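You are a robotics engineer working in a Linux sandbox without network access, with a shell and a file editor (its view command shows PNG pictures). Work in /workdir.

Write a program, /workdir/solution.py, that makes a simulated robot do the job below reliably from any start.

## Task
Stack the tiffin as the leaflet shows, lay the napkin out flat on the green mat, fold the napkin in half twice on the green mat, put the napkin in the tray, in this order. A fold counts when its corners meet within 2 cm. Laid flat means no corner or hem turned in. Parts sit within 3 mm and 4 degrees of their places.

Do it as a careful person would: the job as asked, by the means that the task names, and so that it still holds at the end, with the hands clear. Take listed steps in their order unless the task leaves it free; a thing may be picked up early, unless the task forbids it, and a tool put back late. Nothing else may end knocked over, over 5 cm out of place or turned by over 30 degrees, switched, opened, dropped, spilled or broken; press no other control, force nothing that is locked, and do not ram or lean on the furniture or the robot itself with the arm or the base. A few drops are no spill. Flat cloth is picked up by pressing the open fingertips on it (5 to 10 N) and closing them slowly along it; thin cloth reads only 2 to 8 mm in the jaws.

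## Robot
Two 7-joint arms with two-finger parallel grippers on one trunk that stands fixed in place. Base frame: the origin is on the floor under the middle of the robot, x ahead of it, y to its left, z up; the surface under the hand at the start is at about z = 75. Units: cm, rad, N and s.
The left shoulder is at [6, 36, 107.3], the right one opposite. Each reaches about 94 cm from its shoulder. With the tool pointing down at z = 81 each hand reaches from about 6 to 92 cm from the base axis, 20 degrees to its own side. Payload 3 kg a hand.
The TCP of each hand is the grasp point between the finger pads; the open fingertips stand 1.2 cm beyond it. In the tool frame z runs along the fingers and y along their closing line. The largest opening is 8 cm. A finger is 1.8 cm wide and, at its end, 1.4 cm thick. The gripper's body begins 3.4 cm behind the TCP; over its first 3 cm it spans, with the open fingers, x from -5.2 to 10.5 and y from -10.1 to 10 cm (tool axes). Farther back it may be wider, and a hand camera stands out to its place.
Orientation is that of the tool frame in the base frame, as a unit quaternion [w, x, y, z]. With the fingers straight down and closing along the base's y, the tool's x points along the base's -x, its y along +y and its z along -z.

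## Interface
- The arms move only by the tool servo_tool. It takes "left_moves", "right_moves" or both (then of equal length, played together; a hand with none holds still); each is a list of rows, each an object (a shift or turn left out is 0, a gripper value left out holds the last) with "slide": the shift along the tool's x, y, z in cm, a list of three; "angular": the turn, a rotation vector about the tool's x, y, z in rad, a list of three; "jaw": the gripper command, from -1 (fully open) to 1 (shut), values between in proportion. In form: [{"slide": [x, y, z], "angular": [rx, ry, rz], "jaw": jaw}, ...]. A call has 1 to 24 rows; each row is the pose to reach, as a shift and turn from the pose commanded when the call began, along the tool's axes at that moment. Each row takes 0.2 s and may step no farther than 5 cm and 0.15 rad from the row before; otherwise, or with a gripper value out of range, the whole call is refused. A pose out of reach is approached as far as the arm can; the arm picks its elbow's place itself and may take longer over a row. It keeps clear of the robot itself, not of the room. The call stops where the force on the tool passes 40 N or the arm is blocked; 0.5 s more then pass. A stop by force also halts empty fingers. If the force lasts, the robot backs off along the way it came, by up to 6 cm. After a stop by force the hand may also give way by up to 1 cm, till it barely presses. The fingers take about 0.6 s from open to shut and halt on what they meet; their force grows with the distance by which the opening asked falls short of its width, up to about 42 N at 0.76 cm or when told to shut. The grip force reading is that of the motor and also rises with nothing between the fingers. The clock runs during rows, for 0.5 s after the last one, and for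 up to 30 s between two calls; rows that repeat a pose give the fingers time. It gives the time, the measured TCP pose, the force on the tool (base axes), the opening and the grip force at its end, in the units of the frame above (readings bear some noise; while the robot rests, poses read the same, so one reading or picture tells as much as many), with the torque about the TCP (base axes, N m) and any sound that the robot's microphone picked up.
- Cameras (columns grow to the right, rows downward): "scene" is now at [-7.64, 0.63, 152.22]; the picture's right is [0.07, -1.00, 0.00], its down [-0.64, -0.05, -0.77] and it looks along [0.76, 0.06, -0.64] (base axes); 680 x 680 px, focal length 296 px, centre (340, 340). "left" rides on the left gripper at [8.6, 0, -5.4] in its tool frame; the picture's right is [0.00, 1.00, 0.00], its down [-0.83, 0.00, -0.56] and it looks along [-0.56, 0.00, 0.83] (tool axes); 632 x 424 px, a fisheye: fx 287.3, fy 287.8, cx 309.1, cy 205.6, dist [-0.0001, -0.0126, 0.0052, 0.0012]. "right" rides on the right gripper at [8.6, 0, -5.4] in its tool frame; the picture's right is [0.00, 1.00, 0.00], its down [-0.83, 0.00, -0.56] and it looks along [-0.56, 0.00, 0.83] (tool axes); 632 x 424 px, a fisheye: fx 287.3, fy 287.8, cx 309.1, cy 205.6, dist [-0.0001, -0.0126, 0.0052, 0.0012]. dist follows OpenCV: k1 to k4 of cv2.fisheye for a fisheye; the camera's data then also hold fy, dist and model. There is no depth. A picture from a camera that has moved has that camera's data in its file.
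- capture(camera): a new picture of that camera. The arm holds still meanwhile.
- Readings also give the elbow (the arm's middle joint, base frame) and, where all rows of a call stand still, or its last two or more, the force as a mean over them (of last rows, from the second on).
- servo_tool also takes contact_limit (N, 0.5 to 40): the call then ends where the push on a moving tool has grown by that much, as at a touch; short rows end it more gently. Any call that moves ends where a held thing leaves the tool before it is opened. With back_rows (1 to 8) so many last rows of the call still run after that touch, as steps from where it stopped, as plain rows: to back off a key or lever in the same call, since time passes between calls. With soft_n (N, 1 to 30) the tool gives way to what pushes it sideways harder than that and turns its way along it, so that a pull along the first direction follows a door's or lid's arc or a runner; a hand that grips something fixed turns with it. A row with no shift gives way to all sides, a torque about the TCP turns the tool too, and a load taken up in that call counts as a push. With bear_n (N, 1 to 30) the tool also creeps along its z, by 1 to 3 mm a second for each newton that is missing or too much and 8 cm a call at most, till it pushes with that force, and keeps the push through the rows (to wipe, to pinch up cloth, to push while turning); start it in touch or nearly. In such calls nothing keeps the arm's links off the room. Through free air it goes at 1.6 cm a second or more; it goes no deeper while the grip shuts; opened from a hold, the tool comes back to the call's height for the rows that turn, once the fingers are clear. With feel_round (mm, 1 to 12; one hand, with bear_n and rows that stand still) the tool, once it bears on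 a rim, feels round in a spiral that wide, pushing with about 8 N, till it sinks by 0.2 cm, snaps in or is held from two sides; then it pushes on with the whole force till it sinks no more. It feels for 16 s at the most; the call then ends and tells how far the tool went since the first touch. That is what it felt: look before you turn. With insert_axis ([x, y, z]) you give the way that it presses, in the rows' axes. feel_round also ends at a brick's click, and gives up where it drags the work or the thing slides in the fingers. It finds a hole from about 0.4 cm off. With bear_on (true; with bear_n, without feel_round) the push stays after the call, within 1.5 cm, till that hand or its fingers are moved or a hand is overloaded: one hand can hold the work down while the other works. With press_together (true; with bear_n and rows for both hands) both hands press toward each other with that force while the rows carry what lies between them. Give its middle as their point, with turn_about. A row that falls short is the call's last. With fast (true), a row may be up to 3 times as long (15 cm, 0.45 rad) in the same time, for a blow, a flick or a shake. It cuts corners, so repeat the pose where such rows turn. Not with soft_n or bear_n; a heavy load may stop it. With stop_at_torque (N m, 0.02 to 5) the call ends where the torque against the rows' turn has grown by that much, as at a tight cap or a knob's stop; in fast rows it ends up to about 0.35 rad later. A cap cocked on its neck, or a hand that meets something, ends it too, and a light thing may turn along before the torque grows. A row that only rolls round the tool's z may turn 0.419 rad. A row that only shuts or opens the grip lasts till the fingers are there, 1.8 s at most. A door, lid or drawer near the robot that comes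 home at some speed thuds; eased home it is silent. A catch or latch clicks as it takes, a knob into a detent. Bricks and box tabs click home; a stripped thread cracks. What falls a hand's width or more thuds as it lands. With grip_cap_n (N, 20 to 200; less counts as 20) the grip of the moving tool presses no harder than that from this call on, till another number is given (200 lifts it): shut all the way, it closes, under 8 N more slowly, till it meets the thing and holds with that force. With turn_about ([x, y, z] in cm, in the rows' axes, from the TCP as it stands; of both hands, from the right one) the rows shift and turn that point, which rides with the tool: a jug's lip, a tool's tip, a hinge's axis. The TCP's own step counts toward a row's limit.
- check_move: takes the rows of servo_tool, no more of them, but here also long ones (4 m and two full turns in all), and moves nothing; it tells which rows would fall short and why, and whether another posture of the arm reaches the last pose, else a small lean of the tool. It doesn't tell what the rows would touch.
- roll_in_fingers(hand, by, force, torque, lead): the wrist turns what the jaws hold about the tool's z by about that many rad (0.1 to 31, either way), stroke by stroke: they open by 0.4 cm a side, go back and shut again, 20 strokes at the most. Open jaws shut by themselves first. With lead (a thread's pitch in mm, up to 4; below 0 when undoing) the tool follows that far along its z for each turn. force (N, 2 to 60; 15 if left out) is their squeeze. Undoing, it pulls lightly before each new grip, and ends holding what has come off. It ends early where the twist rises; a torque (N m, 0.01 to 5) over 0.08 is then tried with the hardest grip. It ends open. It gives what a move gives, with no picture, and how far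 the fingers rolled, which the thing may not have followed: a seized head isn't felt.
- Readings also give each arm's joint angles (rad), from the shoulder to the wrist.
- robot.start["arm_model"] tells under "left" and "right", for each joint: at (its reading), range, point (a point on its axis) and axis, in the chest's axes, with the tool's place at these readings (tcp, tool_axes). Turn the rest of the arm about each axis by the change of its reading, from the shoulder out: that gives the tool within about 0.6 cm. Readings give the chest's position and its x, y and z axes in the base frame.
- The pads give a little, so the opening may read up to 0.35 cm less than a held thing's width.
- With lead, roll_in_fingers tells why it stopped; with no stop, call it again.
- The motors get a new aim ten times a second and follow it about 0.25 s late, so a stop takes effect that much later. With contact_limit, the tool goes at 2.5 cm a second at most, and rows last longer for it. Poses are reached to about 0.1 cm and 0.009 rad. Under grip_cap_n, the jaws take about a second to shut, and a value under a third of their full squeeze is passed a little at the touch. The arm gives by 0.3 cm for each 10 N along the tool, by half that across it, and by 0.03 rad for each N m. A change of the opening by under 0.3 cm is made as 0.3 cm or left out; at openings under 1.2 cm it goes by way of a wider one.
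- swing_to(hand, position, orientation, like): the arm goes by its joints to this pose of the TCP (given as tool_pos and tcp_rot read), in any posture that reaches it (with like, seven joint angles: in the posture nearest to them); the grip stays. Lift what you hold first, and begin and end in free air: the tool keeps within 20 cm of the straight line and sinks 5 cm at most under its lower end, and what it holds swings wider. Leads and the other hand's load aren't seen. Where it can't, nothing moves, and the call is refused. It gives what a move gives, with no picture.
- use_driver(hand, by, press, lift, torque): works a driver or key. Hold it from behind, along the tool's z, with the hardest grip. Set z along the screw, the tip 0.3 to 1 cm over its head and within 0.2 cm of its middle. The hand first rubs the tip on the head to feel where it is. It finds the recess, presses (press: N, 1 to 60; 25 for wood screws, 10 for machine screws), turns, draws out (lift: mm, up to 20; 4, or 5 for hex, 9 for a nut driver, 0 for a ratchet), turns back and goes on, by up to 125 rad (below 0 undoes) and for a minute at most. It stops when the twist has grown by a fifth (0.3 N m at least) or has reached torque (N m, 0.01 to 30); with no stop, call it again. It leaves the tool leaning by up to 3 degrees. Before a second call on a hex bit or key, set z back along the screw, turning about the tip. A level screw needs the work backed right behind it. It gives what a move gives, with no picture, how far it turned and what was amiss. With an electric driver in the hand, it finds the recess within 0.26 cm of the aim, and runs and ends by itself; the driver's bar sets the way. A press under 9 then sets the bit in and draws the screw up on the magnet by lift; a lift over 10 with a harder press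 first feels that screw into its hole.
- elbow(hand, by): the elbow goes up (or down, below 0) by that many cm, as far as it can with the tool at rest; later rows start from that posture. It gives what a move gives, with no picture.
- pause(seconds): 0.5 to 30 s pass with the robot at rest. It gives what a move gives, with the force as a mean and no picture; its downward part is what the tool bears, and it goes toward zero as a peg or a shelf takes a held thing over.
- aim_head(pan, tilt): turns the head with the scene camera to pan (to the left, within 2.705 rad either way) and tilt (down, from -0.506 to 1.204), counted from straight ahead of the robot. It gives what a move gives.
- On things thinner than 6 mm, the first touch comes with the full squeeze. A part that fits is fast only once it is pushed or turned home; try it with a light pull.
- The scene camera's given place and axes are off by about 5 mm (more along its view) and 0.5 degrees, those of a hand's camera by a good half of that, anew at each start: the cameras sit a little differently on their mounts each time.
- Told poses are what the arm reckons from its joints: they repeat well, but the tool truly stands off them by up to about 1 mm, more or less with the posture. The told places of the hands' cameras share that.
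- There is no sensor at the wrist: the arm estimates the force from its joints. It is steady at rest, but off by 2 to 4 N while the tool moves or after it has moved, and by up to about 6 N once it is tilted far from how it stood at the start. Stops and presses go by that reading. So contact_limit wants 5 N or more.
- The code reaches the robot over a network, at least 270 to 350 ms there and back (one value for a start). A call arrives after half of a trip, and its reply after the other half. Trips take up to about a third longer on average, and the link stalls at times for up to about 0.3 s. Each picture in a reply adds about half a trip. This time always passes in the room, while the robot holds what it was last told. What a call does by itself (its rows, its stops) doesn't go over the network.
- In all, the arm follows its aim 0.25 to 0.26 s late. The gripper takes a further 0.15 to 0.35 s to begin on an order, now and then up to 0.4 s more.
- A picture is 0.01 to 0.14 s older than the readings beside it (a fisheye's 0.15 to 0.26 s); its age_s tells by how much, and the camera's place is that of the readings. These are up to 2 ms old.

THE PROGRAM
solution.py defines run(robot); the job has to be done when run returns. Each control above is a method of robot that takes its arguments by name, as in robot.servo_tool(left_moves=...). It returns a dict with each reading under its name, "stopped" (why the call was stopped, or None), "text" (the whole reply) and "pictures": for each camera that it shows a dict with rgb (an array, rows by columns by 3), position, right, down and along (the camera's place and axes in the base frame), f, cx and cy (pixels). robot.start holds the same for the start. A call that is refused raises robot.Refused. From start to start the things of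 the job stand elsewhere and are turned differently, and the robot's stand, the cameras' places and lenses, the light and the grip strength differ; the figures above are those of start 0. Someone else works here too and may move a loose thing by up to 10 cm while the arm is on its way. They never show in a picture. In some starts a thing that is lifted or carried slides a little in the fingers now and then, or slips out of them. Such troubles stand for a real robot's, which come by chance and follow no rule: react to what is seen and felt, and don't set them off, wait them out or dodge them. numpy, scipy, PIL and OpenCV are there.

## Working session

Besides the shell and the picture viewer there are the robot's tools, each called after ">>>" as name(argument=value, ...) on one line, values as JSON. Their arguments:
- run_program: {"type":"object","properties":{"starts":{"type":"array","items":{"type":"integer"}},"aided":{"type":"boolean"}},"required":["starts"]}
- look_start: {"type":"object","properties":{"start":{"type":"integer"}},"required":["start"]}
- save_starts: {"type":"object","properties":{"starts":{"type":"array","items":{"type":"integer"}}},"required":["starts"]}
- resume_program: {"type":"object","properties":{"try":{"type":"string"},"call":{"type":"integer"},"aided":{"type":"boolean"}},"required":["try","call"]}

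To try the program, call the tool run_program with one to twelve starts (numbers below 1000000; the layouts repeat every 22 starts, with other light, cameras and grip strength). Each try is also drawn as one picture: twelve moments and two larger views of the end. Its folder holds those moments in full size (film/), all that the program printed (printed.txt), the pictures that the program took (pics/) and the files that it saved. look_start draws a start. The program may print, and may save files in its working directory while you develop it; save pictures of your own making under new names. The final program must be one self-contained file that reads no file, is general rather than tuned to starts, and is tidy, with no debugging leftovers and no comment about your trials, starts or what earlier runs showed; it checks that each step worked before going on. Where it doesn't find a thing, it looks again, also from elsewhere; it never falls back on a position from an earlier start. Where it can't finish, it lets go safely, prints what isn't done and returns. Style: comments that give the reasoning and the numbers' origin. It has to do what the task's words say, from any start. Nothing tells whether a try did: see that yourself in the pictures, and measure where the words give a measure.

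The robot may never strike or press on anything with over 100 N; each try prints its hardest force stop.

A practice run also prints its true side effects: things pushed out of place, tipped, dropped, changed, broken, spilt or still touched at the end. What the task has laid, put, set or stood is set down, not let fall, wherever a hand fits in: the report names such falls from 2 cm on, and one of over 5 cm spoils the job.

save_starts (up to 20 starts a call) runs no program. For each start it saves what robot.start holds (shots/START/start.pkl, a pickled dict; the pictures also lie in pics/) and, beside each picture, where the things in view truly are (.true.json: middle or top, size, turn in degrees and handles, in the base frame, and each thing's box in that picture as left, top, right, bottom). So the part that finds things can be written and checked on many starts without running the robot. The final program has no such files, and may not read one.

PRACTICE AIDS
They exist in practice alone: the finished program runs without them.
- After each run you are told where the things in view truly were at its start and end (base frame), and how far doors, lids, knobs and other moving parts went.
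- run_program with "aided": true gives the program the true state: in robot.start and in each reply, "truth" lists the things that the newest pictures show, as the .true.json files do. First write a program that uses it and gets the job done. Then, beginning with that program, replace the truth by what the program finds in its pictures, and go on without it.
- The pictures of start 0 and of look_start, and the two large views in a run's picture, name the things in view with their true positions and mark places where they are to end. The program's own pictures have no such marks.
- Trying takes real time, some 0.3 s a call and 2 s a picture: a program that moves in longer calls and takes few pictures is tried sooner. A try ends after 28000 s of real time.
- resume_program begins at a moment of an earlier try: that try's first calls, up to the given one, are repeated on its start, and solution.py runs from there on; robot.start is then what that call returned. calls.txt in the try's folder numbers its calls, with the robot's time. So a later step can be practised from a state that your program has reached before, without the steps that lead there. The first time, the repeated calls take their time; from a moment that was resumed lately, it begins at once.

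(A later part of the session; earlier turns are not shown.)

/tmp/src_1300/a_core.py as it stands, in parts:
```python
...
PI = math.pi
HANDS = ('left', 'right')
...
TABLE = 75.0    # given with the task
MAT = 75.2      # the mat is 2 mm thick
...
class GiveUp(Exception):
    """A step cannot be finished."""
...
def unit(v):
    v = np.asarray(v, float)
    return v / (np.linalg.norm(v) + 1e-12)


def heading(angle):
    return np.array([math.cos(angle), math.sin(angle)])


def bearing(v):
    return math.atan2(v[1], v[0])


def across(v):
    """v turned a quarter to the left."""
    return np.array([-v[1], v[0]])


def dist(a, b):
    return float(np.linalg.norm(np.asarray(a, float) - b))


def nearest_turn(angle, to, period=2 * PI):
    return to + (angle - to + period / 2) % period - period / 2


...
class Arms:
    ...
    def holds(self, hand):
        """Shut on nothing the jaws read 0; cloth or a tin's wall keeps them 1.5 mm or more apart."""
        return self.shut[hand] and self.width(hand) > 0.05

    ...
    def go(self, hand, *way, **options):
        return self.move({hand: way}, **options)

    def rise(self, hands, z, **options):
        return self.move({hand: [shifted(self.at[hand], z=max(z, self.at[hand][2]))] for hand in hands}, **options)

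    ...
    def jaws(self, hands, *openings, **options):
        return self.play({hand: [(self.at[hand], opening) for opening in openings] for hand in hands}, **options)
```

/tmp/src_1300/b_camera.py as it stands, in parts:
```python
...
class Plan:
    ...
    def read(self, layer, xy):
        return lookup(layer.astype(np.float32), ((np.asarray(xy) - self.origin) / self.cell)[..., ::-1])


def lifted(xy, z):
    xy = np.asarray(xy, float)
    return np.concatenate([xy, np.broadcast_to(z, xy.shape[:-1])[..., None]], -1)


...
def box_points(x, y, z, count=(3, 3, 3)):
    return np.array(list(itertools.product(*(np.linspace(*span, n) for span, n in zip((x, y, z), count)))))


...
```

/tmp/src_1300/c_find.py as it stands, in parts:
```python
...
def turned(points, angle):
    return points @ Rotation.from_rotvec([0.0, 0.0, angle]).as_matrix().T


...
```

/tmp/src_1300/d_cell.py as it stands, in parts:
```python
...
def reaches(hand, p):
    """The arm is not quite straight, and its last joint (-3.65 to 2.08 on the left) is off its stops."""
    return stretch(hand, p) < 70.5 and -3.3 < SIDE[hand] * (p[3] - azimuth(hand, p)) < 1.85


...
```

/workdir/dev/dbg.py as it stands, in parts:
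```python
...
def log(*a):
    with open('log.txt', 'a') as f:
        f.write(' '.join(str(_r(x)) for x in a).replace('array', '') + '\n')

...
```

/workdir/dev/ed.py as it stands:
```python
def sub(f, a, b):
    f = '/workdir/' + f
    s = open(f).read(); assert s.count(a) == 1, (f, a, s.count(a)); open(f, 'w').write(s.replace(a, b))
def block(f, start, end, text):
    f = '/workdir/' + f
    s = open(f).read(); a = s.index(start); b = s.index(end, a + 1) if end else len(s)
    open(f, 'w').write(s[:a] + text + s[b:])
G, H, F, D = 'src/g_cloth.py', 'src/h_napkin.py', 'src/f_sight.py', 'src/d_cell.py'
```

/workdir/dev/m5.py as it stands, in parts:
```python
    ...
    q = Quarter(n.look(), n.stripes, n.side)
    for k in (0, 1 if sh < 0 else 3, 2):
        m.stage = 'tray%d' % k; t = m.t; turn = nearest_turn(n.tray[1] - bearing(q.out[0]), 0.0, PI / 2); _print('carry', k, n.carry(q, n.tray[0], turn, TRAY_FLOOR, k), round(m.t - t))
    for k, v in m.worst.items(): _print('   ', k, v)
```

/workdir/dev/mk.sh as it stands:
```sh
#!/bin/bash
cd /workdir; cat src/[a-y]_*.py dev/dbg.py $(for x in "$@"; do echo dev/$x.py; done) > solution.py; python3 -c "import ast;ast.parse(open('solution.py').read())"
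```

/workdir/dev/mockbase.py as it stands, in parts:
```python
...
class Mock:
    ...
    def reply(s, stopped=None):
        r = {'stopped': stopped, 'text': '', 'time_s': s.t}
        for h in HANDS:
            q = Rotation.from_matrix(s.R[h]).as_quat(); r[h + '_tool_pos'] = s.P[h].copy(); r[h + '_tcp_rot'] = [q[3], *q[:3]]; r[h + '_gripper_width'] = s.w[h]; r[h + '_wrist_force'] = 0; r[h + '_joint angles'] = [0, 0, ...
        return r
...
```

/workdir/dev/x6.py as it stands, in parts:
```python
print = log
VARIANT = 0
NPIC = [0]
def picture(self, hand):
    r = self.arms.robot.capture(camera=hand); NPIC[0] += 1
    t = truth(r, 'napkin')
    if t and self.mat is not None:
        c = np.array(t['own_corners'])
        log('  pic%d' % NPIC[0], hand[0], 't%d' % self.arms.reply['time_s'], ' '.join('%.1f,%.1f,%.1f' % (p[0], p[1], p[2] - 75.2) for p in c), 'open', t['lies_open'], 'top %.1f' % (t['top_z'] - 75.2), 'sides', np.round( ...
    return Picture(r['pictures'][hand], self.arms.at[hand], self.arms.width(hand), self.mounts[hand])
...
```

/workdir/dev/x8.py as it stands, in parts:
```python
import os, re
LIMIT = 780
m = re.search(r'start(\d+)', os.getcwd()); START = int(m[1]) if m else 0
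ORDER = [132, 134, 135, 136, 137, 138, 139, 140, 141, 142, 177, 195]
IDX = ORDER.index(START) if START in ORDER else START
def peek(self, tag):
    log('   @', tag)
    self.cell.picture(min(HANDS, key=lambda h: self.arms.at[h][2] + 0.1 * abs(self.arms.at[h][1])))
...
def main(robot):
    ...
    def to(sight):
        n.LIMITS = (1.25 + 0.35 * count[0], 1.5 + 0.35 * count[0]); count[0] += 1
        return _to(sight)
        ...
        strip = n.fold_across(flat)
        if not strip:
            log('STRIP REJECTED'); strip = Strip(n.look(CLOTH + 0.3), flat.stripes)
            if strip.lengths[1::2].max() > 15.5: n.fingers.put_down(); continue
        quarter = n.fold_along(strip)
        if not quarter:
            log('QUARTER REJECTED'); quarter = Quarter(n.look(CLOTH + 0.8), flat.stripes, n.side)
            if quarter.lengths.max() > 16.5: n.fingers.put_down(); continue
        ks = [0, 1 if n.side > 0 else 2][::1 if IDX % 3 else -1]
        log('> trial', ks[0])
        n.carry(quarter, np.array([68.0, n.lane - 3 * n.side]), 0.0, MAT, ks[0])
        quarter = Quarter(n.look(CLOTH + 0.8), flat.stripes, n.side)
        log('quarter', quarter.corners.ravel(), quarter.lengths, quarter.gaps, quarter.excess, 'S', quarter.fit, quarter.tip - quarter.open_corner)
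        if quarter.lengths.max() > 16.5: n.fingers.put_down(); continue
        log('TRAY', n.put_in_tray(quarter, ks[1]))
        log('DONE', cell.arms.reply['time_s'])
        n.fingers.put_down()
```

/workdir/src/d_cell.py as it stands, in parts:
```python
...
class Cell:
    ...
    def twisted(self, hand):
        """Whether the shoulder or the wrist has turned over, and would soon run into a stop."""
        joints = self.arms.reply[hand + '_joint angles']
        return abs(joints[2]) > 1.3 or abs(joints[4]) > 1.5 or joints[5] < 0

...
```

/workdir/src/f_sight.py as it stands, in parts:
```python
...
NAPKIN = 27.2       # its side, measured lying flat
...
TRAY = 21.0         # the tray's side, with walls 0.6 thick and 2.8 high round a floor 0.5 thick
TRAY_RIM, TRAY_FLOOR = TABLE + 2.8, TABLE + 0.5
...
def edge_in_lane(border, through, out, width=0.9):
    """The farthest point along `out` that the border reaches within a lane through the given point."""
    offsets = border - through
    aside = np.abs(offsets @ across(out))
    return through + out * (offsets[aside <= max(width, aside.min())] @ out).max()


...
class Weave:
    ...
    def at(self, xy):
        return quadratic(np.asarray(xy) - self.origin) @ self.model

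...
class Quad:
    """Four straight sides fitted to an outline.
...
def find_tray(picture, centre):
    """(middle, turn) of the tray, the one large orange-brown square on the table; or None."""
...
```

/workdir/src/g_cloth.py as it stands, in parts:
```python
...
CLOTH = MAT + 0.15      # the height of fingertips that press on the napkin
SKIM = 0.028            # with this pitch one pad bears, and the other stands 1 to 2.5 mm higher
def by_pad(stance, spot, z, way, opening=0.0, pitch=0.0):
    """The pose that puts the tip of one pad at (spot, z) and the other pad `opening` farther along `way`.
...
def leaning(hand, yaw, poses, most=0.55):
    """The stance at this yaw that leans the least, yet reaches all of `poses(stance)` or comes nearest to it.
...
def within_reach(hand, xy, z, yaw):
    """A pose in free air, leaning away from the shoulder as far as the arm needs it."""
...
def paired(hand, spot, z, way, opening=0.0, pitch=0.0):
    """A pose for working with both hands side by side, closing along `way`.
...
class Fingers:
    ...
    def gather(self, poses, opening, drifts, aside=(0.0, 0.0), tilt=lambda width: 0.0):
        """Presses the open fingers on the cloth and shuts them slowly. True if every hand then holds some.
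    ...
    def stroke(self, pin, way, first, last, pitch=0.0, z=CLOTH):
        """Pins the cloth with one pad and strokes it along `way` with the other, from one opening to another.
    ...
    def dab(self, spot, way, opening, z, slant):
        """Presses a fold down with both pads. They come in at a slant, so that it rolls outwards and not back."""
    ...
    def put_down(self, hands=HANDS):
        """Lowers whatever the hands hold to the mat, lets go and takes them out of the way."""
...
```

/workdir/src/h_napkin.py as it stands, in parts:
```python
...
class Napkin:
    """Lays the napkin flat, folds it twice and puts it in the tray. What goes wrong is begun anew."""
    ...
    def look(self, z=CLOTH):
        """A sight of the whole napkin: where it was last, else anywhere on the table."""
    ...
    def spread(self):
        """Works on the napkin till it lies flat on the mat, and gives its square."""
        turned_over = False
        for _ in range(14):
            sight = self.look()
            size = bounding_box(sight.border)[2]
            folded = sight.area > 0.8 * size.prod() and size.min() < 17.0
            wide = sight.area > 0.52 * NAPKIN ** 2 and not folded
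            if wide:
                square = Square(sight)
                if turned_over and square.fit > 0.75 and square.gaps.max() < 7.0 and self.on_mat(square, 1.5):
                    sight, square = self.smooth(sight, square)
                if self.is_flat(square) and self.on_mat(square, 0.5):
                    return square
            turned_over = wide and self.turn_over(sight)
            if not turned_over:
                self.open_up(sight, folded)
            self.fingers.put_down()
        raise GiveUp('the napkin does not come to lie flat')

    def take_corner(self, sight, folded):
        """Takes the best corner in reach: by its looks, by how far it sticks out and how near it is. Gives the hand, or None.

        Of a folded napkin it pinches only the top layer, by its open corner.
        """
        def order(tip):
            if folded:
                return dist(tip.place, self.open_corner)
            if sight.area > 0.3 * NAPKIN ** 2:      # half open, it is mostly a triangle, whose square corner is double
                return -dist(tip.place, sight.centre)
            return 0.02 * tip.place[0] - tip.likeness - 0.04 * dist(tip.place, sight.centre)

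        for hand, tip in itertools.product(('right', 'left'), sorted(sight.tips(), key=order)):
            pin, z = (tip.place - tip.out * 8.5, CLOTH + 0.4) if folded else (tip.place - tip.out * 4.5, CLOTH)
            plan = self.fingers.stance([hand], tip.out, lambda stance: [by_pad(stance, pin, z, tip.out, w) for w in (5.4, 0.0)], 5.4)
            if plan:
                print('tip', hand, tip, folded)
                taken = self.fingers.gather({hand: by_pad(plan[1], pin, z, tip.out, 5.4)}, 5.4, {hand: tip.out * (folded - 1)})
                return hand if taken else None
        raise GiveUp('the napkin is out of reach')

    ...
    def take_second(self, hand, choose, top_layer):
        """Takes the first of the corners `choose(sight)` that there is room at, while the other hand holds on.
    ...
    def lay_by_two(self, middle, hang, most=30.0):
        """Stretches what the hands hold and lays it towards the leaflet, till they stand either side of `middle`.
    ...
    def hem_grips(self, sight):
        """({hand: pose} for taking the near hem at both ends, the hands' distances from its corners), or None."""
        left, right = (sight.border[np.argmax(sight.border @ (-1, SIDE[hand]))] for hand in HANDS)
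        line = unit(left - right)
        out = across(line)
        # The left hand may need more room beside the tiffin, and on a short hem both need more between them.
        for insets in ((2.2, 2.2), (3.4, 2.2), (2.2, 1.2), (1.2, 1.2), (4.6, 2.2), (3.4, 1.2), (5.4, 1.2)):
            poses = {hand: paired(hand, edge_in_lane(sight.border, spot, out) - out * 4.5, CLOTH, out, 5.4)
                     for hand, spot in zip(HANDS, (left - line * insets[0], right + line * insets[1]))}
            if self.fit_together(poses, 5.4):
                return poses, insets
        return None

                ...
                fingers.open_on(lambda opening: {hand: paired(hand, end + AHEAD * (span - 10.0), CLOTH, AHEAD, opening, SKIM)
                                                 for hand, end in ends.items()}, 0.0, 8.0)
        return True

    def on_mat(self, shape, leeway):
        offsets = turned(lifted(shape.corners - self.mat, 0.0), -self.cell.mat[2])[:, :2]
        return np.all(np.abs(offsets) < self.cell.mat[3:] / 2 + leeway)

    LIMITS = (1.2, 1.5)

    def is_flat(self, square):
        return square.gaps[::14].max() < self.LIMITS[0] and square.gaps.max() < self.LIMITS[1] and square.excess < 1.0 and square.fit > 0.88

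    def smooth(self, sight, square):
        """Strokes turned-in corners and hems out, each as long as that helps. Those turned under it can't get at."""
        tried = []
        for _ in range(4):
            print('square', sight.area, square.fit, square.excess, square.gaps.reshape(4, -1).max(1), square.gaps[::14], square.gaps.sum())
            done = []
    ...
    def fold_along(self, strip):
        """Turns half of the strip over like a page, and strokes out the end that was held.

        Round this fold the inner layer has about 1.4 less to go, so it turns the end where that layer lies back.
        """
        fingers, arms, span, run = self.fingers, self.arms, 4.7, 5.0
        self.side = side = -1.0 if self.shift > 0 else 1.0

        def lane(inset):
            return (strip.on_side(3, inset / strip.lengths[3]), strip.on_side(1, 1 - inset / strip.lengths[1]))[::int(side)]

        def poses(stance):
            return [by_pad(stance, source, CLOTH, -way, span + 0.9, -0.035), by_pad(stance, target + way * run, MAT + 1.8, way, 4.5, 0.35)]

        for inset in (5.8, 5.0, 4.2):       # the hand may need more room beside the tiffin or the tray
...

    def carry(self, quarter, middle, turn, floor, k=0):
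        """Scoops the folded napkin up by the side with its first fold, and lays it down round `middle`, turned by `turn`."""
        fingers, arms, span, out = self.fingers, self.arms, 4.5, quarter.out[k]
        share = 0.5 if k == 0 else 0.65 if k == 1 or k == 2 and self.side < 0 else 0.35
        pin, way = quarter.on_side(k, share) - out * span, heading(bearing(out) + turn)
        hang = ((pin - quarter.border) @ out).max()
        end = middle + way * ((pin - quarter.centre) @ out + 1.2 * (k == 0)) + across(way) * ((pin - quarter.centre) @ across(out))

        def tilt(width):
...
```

```bash
cd /workdir; cp -r src /tmp/src_1345; python3 - <<'E'
import sys; sys.path.insert(0,'dev')
from ed import *
block(H,'    def carry(self',None,'''    def take_across(self, quarter, corner, floor, suits):
        """Sets a pad down on either side of a corner and squeezes it up between them. Gives (hand, stance, spot) or None.

        Only so do both pads stand on the ground, where they catch the lowest layer too.
        """
        out, opening = unit(corner - quarter.centre), 8.0
        way = across(out)
        for depth in (2.7, 2.4, 2.1, 1.8):
            left, right = (edge_in_lane(quarter.border, corner - out * depth, way * sign, 1.0) for sign in (1, -1))
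            if dist(left, right) < opening - 0.8:
                break
        spot = (left + right) / 2

        def poses(stance):
            return [by_pad(stance, spot - way * opening / 2, floor, way, opening)]

        hand, stance = self.fingers.stance(HANDS, way, poses, opening, suits) or (None, None)
        print('across', hand, stance, depth, spot)
        if hand is None or not self.fingers.gather({hand: poses(stance)[0]}, opening, {hand: np.zeros(2)}):
            return None
        return hand, stance, spot

    def tow(self, quarter):
        """Draws the folded napkin by its nearest corner over the rim and into the tray."""
        arms, (middle, turn) = self.arms, self.tray
        corner = quarter.corners[1]
        out = unit(corner - quarter.centre)
        way = heading(nearest_turn(turn + PI / 4, bearing(out), PI / 2))
        start, end = corner - out * 2.6, middle + way * 7.3
        trail, spots = start - out * 10.0, []
        for share in np.linspace(0, 1, 13)[1:]:
            spot = start * (1 - share) ** 2 + (end - way * 19.0) * 2 * share * (1 - share) + end * share ** 2
            trail = spot - unit(spot - trail) * 10.0
            height = min(1.0 + 0.7 * dist(spot, start), 4.8, 1.5 + 0.6 * dist(spot, end))
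            spots.append((spot, TABLE + height, nearest_turn(bearing(spot - trail) - bearing(out), 0.0)))

        def path(hand, yaw):
            return [by_pad(leaning(hand, yaw + turned_by, lambda stance: [by_pad(stance, spot, z, way)]), spot, z, way)
                    for spot, z, turned_by in spots]

        taken = self.take_across(quarter, corner, MAT, lambda hand, stance: all(reaches(hand, p) for p in path(hand, stance[3])))
        if not taken:
            return False
        hand, stance, _ = taken
        self.peek('taken')
        self.place = middle
        if not (arms.go(hand, *path(hand, stance[3]), step=1.0) and arms.holds(hand)):
            return False
        arms.jaws([hand], 1.5, 3.0, 4.5, 4.5, 4.5)
        arms.rise([hand], TABLE + 9, step=1.5)
        self.peek('released')
        self.fingers.dab(end - way * 0.5, across(way), 0.0, TRAY_FLOOR + 0.6, np.zeros(2))
        return True

    def carry(self, quarter, corner, floor, middle, turn, over):
        fingers, arms, out = self.fingers, self.arms, unit(corner - quarter.centre)
        way, hang = heading(bearing(out) + turn) * (-1 if over else 1), 16.6
        end = middle + way * (4.5 if over else 7.0)

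        def path(stance):
            return [by_pad(stance, end - way * back, MAT + 0.4 + height, way) for back, height in (
                (hang + 1.0, hang + 5.0), (hang + 1.0, hang + 1.0), (0.57 * hang, 0.55 * hang), (3.0, 3.3), (0.0 - 1.0 * over, 1.0 + 1.3 * over))]

        taken = self.take_across(quarter, corner, floor, lambda hand, stance: all(reaches(hand, p) for p in path(leaning(hand, stance[3] + turn, path))))
        if not taken:
            return False
        hand, stance, _ = taken
        self.peek('taken')
        here, (first, *laying) = arms.at[hand], path(leaning(hand, stance[3] + turn, path))
        if not (arms.go(hand, within_reach(hand, here[:2] - out * 2.0, here[2] + 7.0, here[3]),
                        within_reach(hand, here[:2] - out * 8.0, first[2] + 2, here[3]), step=1.5)
                and arms.go(hand, first, first, first, step=2.5) and arms.holds(hand)):
            return False
        self.place = middle
        self.peek('hanging')
        if not (arms.go(hand, *laying, step=1.2) and arms.holds(hand)):
            return False
        arms.jaws([hand], 1.5, 3.0, 4.5, 4.5, 4.5)
        arms.rise([hand], TABLE + 9, step=1.5)
        self.peek('released')
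        if over:
            fingers.stroke(end - way * 4.5, way, 0.0, 8.0, SKIM, CLOTH + 0.4)
        else:
            fingers.dab(end - way * 0.5, across(way), 0.0, MAT + 0.6, np.zeros(2))
        return True

    def put_in_tray(self, quarter):
        self.find_tray()
        if not self.tow(quarter):
            return False
        self.find_tray()
        laid = Quad(self.look(TRAY_FLOOR + 0.8).border)
        inside = turned(lifted(laid.border - self.tray[0], 0.0), -self.tray[1])[:, :2]
        print('quarter', laid.corners.ravel(), laid.lengths, laid.gaps, laid.excess, 'laid', np.abs(inside).max(), self.tray)
        return np.abs(inside).max() < TRAY / 2 - 0.6
''')
sub(H,"-1.0 if self.shift > 0 else 1.0","-1.0 if self.shift > self.MIRROR else 1.0")
sub(H,"    LIMITS = (1.2, 1.5)\n","    LIMITS = (1.2, 1.5)\n    MIRROR = 0.4\n")
# triangle no farther left than for dy=+10
sub(H,"""        ends = self.take_corner(sight, folded) == 'right' and self.trail() and self.take_second('left', tails, False) \\
            and self.lay_by_two(self.mat + (5.5, -3.5), NAPKIN - 4.5)""","""        # With the apex farther left than this, the right wrist would meet the left forearm.
        ends = self.take_corner(sight, folded) == 'right' and self.trail() and self.take_second('left', tails, False) \\
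            and self.lay_by_two(np.array([self.mat[0] + 5.5, min(self.mat[1] - 3.5, 9.0)]), NAPKIN - 4.5)""")
sub(D,"abs(joints[2]) > 1.3 or","abs(joints[2]) > 1.1 or")
# pinches across the mat's edge
sub(H,"""    def take_corner(self, sight, folded):""","""    def depth_on_mat(self, points):
        offsets = turned(lifted(np.atleast_2d(points) - self.mat, 0.0), -self.cell.mat[2])[:, :2]
        return (self.cell.mat[3:] / 2 - np.abs(offsets)).min()

    def pin_inside(self, edge, out):
        \"\"\"Where the inner pad goes for taking this edge: 4.5 inside it, unless the pads would then straddle the mat's edge.

        There the outer one would pass over the cloth, so the pinch moves on till it has 4 cm of the mat.
        \"\"\"
        pins = [edge - out * span for span in (4.5, 5.5, 6.5, 3.5, 7.5, 8.5)]
        return next((pin for pin in pins if self.depth_on_mat(edge) > -0.4 or not -1.4 < self.depth_on_mat(pin) < 3.9), pins[0])

    def take_corner(self, sight, folded):""")
sub(H,"(tip.place - tip.out * 4.5, CLOTH)","(self.pin_inside(tip.place, tip.out), CLOTH)")
sub(H,"paired(hand, edge_in_lane(sight.border, spot, out) - out * 4.5, CLOTH, out, 5.4)","paired(hand, self.pin_inside(edge_in_lane(sight.border, spot, out), out), CLOTH, out, 5.4)")
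block(H,"    def on_mat(self","    LIMITS =","")
sub(H,"self.on_mat(square, 1.5)","self.depth_on_mat(square.corners) > -1.5")
sub(H,"self.on_mat(square, 0.5)","self.depth_on_mat(square.corners) > -0.5")
E
grep -n "def turned" -A6 src/*.py; grep -n "def lifted" -A4 src/*.py; cat src/e_tiffin.py
```

```text
src/c_find.py:20:def turned(points, angle):
src/c_find.py-21-    return points @ Rotation.from_rotvec([0.0, 0.0, angle]).as_matrix().T
src/c_find.py-22-
src/c_find.py-23-
src/c_find.py-24-def wire_fit(pictures, wire, places, blur):
src/c_find.py-25-    """Mean edge fit of the wire at each of the places; what no picture shows counts as no edge."""
src/c_find.py-26-    points, ahead = (np.asarray(places)[..., None, :] + part for part in wire)
src/b_camera.py:62:def lifted(xy, z):
src/b_camera.py-63-    xy = np.asarray(xy, float)
src/b_camera.py-64-    return np.concatenate([xy, np.broadcast_to(z, xy.shape[:-1])[..., None]], -1)
src/b_camera.py-65-
src/b_camera.py-66-


# ---------------------------------------------------------------- the tiffin

# The order is the leaflet's. Sizes were measured in pictures and by touch; heights count from the table.
PARTS = ('rice tin', 'dal tin', 'stew tin', 'lid')
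NEST = 3.9          # a tin is 4.6 high and sinks 0.7 into the one below
FLOOR = 0.3         # the carrier's base plate
BASE = circle(4.52, 0.4)
FRAME = joined(line((6.1, -2.5, 7.5), (6.1, 2.5, 7.5)),     # the bail hangs towards x, the posts stand along y
               *(line((x, y, 2.0), (x, y, 12.0)) for x in (-0.8, 0.8) for y in (-5.0, 5.0)))

# The wire of a part's rim, that rim's height, the radius and height of the grip, the opening for it,
# and the least swing in the fingers that a picture shows for sure (the fingers hide half of the lid).
Kind = collections.namedtuple('Kind', 'rim height radius grip opening swing')
# A tin is pinched by its wall, with the fingertips just short of the food; the lid by its knob (2.3 wide).
TIN = Kind(joined(circle(4.55, 0.0), circle(4.67, 0.0)), height=4.58, radius=4.64, grip=4.2, opening=2.0, swing=0.07)
LID = Kind(circle(4.76, 0.0, 64), height=0.8, radius=0.0, grip=3.0, opening=5.0, swing=0.14)


def kind_of(name):
    return LID if name == 'lid' else TIN


def food_in(pictures, xy):
    """Green and blue as shares of red are about 0.45 and 0.2 in stew, 0.75 and 0.2 in dal, 0.95 and 0.9 in rice."""
    red, green, blue = colour_at(pictures, xy, 2.0, TABLE + 3.5)
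    return 'rice tin' if blue > 0.6 * red else 'dal tin' if green > 0.6 * red else 'stew tin'


def has_knob(pictures, xy):
    """The black knob is about half as bright as the lid round it."""
    return colour_at(pictures, xy, 0.5, TABLE + 3.4).sum() < 0.7 * colour_at(pictures, xy, 3.0, TABLE + 1.4).sum()


def find_parts(pictures, centre, half):
    """{name: xy} of the tins and the lid. True rims fit by 0.4 and more, chance ones by 0.3 at most."""
    found = {}
    for fit, xy in best_places(pictures, TIN.rim, centre, half, 6, TABLE + TIN.height):
        if fit > 0.33:
            found.setdefault(food_in(pictures, xy), xy)
    for fit, xy in best_places(pictures, LID.rim, centre, half, 6, TABLE + LID.height):
        if fit > 0.3 and has_knob(pictures, xy):
            found.setdefault('lid', xy)
    return found


def top_ring(count):
    """The topmost circle of the carrier with so many parts in it."""
    kind = kind_of(PARTS[count - 1])
    return kind.rim + [0, 0, FLOOR + NEST * (count - 1) + kind.height] if count else BASE


def find_stack(pictures, count, centre, half):
    """(fit, axis, the way that the bail hangs): the ring gives likely places, posts and bail decide."""
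    ring = top_ring(count)
    return max((fit_turning(pictures, joined(ring, FRAME), xy) for _, xy in best_places(pictures, ring, centre, half, 6)),
               key=lambda found: found[0])


class Tiffin:
    """Stacks the tins and the lid in the carrier, with the hand on whose side it stands."""

    def __init__(self, cell):
        self.cell, self.arms = cell, cell.arms
        self.hand = self.axis = self.bail = None
        self.places = {}
        self.count = 0

    def stack(self):
        if not any(self.look_round(hand) for hand in HANDS):
            raise GiveUp('the carrier is not to be seen')
        failures = 0
        while self.count < len(PARTS):
            name = PARTS[self.count]
            if name in self.places and self.put_on(name):
                continue
            failures += 1
            if failures > 12 or not self.look_round(self.hand):
                raise GiveUp(f'the {name} could not be stacked')
        if not (self.press_home() or self.press_home()):
            raise GiveUp('the lid does not go down')

    def look_round(self, hand):
        """Finds the carrier and the loose parts anew, if need be from three more sides. True if the carrier is seen."""
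        side, seen = SIDE[hand], False
        centre = self.cell.mat[:2] + (0, 32 * side)
        for turns in ((1.2, 0.0, -1.2), (-0.6, 1.6, 0.6)):
            pictures = [self.cell.look(hand, centre + shift, 32, side * turn)
                        for turn, shift in zip(turns, ((0, 4 * side), (-9, -2 * side), (6, -6 * side)))]
            places = find_parts(pictures, centre, (32, 28))
            # A part that is nowhere on the table may have got into the carrier without being seen there.
            counts = [self.count] + [self.count + 1] * (self.hand is not None and PARTS[self.count] not in places)
            (fit, axis, bail), count = max(((find_stack(pictures, count, centre, (26, 22)), count) for count in counts),
                                           key=lambda found: found[0][0])
            if fit > 0.27:      # the carrier fits by 0.35 and more, other things by 0.22 at most
                self.hand, self.axis, self.bail, self.count, seen = hand, axis, bail, count, True
                self.places = {name: xy for name, xy in places.items() if name in PARTS[count:] and dist(xy, axis) > 5}
                self.note_obstacles()
                if len(self.places) == len(PARTS) - count:
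                    break
        return seen

    def note_obstacles(self):
        posts = box_points((-0.8, 0.8), (-5.6, 5.6), (1, 14), (2, 2, 10))
        bail = box_points((1, 6.4), (-5.6, 5.6), (7, 11.5), (4, 7, 2))
        tins = [circle(4.8, FLOOR + NEST * k + 0.7)[0] for k in range(self.count + 1)]
        obstacles = self.cell.obstacles
        obstacles['tiffin'] = turned(np.concatenate([posts, bail] + tins), self.bail) + lifted(self.axis, TABLE)
        for name in PARTS:
            obstacles.pop(name, None)
        for name, xy in self.places.items():
            obstacles[name] = np.r_[circle(4.8, kind_of(name).height)[0], [[0, 0, 3.5]]] + lifted(xy, TABLE)

    def plan(self, name):
        """The hand's pose for taking the part and its yaw for setting it in, or None.

        A tin goes in held on the side away from the bail, where the gripper's body passes between the posts.
        The lid can lie so far off that the fingers have to lean.
        """
        kind, hand, xy = kind_of(name), self.hand, self.places[name]
        easy = azimuth(hand, self.axis) - 0.7 * SIDE[hand]      # the middle of the wrist's range
        leans = (0.0,) if kind is TIN else (0.0, 0.2, 0.4, 0.6, -0.2, -0.4, -0.6)
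        best, best_merit = None, -math.inf
        for yaw, side, lean in itertools.product(np.arange(-4.5, 4.5, 0.13), (1, -1), leans):
            take = pose(xy + across(heading(yaw)) * side * kind.radius, TABLE + kind.grip, yaw, heading(yaw) * lean)
            yaw_in = nearest_turn(self.bail + side * PI / 2, easy) if kind is TIN else nearest_turn(self.bail, yaw, PI)
            if not reaches(hand, take) or not reaches(hand, pose(self.axis, TABLE + 8, yaw_in)):
                continue
            gap = self.cell.clearance(take, kind.opening, ignore=(name,))
            merit = min(gap, 3.0) - 3 * abs(lean) - 0.2 * abs(yaw - yaw_in) - 0.2 * abs(yaw - easy)
            if gap > 0.4 and merit > best_merit:
                best, best_merit = (take, yaw_in), merit
        return best

    def take(self, name):
        """Looks at the part from just above, follows it if it has moved, and grips it. Gives the plan, or None."""
        arms, hand, kind = self.arms, self.hand, kind_of(name)
        for _ in range(3):
            plan = self.plan(name)
            if plan is None:
                return None
            take, yaw_in = plan
            self.cell.travel(hand, shifted(take, z=take[2] + 5), opening=kind.opening)
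            picture = self.cell.picture(hand)
            fit, xy = best_places([picture], kind.rim, self.places[name], 2.0, z=TABLE + kind.height)[0]
            if fit < 0.27:
                return None
            shift, self.places[name] = xy - self.places[name], xy
            if np.linalg.norm(shift) < 0.8:
                take = shifted(take, shift)
                if arms.go(hand, shifted(take, z=take[2] + 3), take, step=1.0, contact_limit=6):
                    arms.jaws([hand], 0, 0)
                    if arms.holds(hand):
                        return take, yaw_in
                    arms.jaws([hand], kind.opening)
                return None
        return None

    def put_on(self, name):
        """Takes the part to the carrier and sets it in. True if it is then seen in its place."""
        arms, hand, kind = self.arms, self.hand, kind_of(name)
        plan = self.take(name)
        if plan is None:
            return False
        take, yaw_in = plan
        rim = turned(lifted(self.places.pop(name), TABLE + kind.height) - take[:3], yaw_in - take[3])
        put = pose(self.axis - rim[:2], TABLE + FLOOR + NEST * self.count + kind.grip, yaw_in,
                   turned(lifted(take[4:], 0.0), yaw_in - take[3]))
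        if not (self.cell.travel(hand, shifted(put, z=OVER), step=2.5) and self.set_in(put, kind, rim)):
            if arms.holds(hand):
                self.cell.travel(hand, shifted(take, z=take[2] + 3), step=2.5)
                arms.touch([hand], take[2] - 1.0)
            self.let_go(kind)
            return False
        self.let_go(kind)
        fit, xy = best_places([self.cell.picture(hand)], top_ring(self.count + 1), self.axis, 1.5)[0]
        if fit < 0.27 or dist(xy, self.axis) > 0.8:
            return False
        # Only a shift beyond a part's play in its seat (1.5 mm) means that the carrier has moved.
        self.axis = self.axis + unit(xy - self.axis) * max(dist(xy, self.axis) - 0.15, 0.0)
        self.count += 1
        self.note_obstacles()
        return True

    def press_home(self):
        """A light push on the knob seats a lid that has wedged askew. True if it is then down."""
        arms, hand = self.arms, self.hand
        knob = pose(self.axis, TABLE + FLOOR + 3 * NEST + 3.5 + TIP, arms.at[hand][3])
        self.cell.travel(hand, shifted(knob, z=knob[2] + 1.8), opening=0)
        arms.touch([hand], knob[2] - 0.8)
        ring = [shifted(knob, heading(turn) * 0.15, arms.at[hand][2]) for turn in np.arange(8) * PI / 2]
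        arms.play({hand: [(p, None) for p in ring + [arms.at[hand]] * 2]}, bear_n=8)
        high = arms.at[hand][2] - knob[2]
        arms.rise([hand], OVER)
        return abs(high) < 0.5

    def let_go(self, kind):
        self.arms.jaws([self.hand], kind.opening - 0.5, None)
        self.arms.rise([self.hand], OVER, step=2.5)

    def set_in(self, put, kind, rim):
        """Lowers the held part to its seat, unless it has swung in the fingers or the carrier has gone."""
        arms, hand = self.arms, self.hand
        picture = self.cell.picture(hand)
        fit, slide, swing = fit_in_hand(picture, kind.rim + rim)
        if not arms.holds(hand) or fit > 0.2 and abs(swing) > kind.swing:
            return False
        if fit > 0.2 and np.linalg.norm(slide) > 0.35:      # less than that is within the fit's own error
            put = shifted(put, -slide[:2], put[2] - slide[2])
        picture.hide(arms.at[hand][:3] + rim + np.r_[circle(4.8, 0.0)[0], circle(4.8, -kind.height)[0]])
        if best_places([picture], top_ring(self.count), self.axis, 0.3)[0][0] < 0.15:
            return False
        z = TABLE + 14.5 + kind.grip
        for shift in (0.0, 0.3, -0.3):
            aim = shifted(put, heading(self.bail) * shift)
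            arms.go(hand, shifted(aim, z=max(z, arms.at[hand][2])), shifted(aim, z=z))
            self.lower(aim, kind)
            high = arms.at[hand][2] - put[2]
            # On its seat it stops within 0.3 of the height reckoned, on the rim below it 0.7 higher.
            if not arms.holds(hand) or not 0.45 < high < 1.3:
                return arms.holds(hand) and -0.7 < high <= 0.45
            z = put[2] + 2.0
            arms.rise([hand], z)
        return False

    def lower(self, put, kind):
        """Lowers the held part till it bears.

        The posts leave a tin 1 mm a side, and one that comes 3 mm off their middle wedges in their flared
        ends (12.5 to 14 high). A wiggle lets it slide in; a smaller one does the same at the seat.
        """
        along, sideways = heading(self.bail), across(heading(self.bail))
        rows, z = [], self.arms.at[self.hand][2]
        while z > put[2] - 0.8:
            foot, phase = z - kind.grip - TABLE, len(rows) * PI / 2
            flare = np.interp(foot, (10.8, 12.0, 13.6, 14.4), (0.0, 0.33, 0.33, 0.0)) * (kind is TIN)
            nest = np.interp(z - put[2], (0.0, 0.4, 1.0, 1.3), (0.0, 0.15, 0.15, 0.0))
            rows.append((shifted(put, sideways * flare * math.sin(phase) + along * nest * math.cos(phase), z), None))
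            z -= 0.15 if flare or z < put[2] + 1.8 else 0.5
        self.arms.play({self.hand: rows}, contact_limit=6)
```

```bash
cd /workdir; python3 - <<'E'
import sys; sys.path.insert(0,'dev')
from ed import *
X='dev/x8.py'
sub(X,"ORDER = [132, 134, 135, 136, 137, 138, 139, 140, 141, 142, 177, 195]","ORDER = [143, 145, 146, 147, 149, 150, 153, 154, 156, 161, 173, 133]")
sub(X,"LIMIT = 780","LIMIT = 770")
block(X,"        ks = [0, 1",None,'''        def O(over, floor):
            if cell.arms.reply['time_s'] > LIMIT - 20: raise GiveUp('time')
            q = Quad(n.look(floor + 0.8).border)
            if q.lengths.max() > 17: return False
            corner = min(q.corners, key=lambda c: dist(c, TRUE[0][:, :2].mean(0)))
            log('carry O', 'over' if over else 'same', floor)
            ok = n.carry(q, corner, floor, np.array([67.0, n.lane - 4]), nearest_turn(PI / 4 - bearing(corner - q.centre), 0, PI / 2), over)
            q = Quad(n.look(CLOTH + 0.8).border)
            log('quarter', q.corners.ravel(), q.lengths, q.gaps, q.excess, ok)
            return ok and q.lengths.max() < 17
        def T():
            q = Quad(n.look(CLOTH + 0.8).border) if IDX % 2 else quarter
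            log('carry T', n.side)
            log('TRAY', n.put_in_tray(q))
            return True
        over = IDX % 4 < 2
        if IDX % 2: O(over, MAT) and T() and O(not over, TRAY_FLOOR)
        else: T() and O(over, TRAY_FLOOR) and O(not over, MAT)
        log('DONE', cell.arms.reply['time_s'])
        n.fingers.put_down()
Napkin.MIRROR = -0.4
''')
sub('dev/x6.py',"        c = np.array(t['own_corners'])\n","        c = TRUE[0] = np.array(t['own_corners'])\n")
sub('dev/x6.py',"NPIC = [0]\n","NPIC = [0]; TRUE = [None]\n")
s=open('dev/m5.py').read()
a=s.index("    for k in (0, 1 if"); b=s.index("    for k, v in m.worst")
s=s[:a]+'''    for tx, ty, th in ((56.5, -32.5, -16), (52.4, -34.1, -28), (54.8, -35.1, -31), (58.2, -33.4, 23), (61.3, -31.5, 6)):
        n.tray = (np.array([tx, y0 + ty]), math.radians(th))
        rim = box_points((-10.2, 10.2), (-10.2, 10.2), (TRAY_RIM, TRAY_RIM), (15, 15, 1)); rim = rim[np.abs(rim[:, :2]).max(1) > 10]
        cell.obstacles['tray'] = turned(rim, n.tray[1]) + lifted(n.tray[0], 0.0)
        m.stage = 'tow%d' % th; t = m.t; _print('tow', th, n.tow(q), round(m.t - t))
    for over in (0, 1):
        m.stage = 'O%d' % over; _print('O', over, n.carry(q, q.open_corner, MAT, np.array([67.0, n.lane - 4]), 0.0, over))
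'''+s[b:]
open('dev/m5.py','w').write(s)
E
time python3 dev/m5.py 2>&1 | grep -v "^      stance" | cut -c1-200
```

```text
===== 2.5 -0.7
across [ 76.5 -12.5  76.5  14.5] 58
along <__main__.Quarter object at 0x7fc212240550> 99
tow -16 True 38
tow -28 True 40
tow -31 True 40
tow 23 True 38
tow 6 True 39
O 0 True
O 1 True
===== 2.5 0.7
across [ 76.5 -12.5  76.5  14.5] 58
along <__main__.Quarter object at 0x7fc22c8a35c0> 97
tow -16 True 47
tow -28 True 44
tow -31 True 45
tow 23 True 42
tow 6 True 43
O 0 True
O 1 True
===== -7.5 -0.7
across [ 76.5 -22.5  76.5   4.5] 64
along <__main__.Quarter object at 0x7fc22c70fbd0> 90
tow -16 True 38
tow -28 True 40
tow -31 True 40
tow 23 True 38
tow 6 True 39
O 0 True
O 1 True
===== -7.5 0.7
across [ 76.5 -22.5  76.5   4.5] 64
along <__main__.Quarter object at 0x7fc22c735e50> 89
tow -16 True 41
tow -28 True 44
tow -31 True 45
tow 23 True 42
tow 6 True 43
O 0 True
O 1 True
===== 12.5 -0.7
across [76.5 -2.5 76.5 24.5] 64
along <__main__.Quarter object at 0x7fc212232190> 92
tow -16 True 38
tow -28 True 40
tow -31 True 40
tow 23 True 38
tow 6 True 39
O 0 True
O 1 True
===== 12.5 0.7
across [76.5 -2.5 76.5 24.5] 64
along <__main__.Quarter object at 0x7fc212767710> 90
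tow -16 True 45
tow -28 True 44
tow -31 True 45
tow 23 True 42
tow 6 True 44
O 0 True
O 1 True
===== 22.5 -0.7
across [76.5  7.5 76.5 34.5] 66
along <__main__.Quarter object at 0x7fc212255270> 90
tow -16 True 38
tow -28 True 40
tow -31 True 40
tow 23 True 41
tow 6 True 39
O 0 True
O 1 True
    ('across', 'right', 'stretch') (72.24, array([72.35,  9.45, 81.86,  1.57, -0.2 ,  0.28]))
===== 22.5 0.7
across [76.5  7.5 76.5 34.5] 66
along <__main__.Quarter object at 0x7fc212255c70> 90
tow -16 True 45
tow -28 True 44
tow -31 True 45
tow 23 True 42
tow 6 True 43
O 0 True
O 1 True
    ('across', 'right', 'stretch') (72.24, array([72.35,  9.45, 81.86,  1.57, -0.2 ,  0.28]))
real	0m19.056s
user	0m23.121s
sys	0m0.757s
```

```bash
cd /workdir; dev/mk.sh x6 x8
```

```text
(no output)
```

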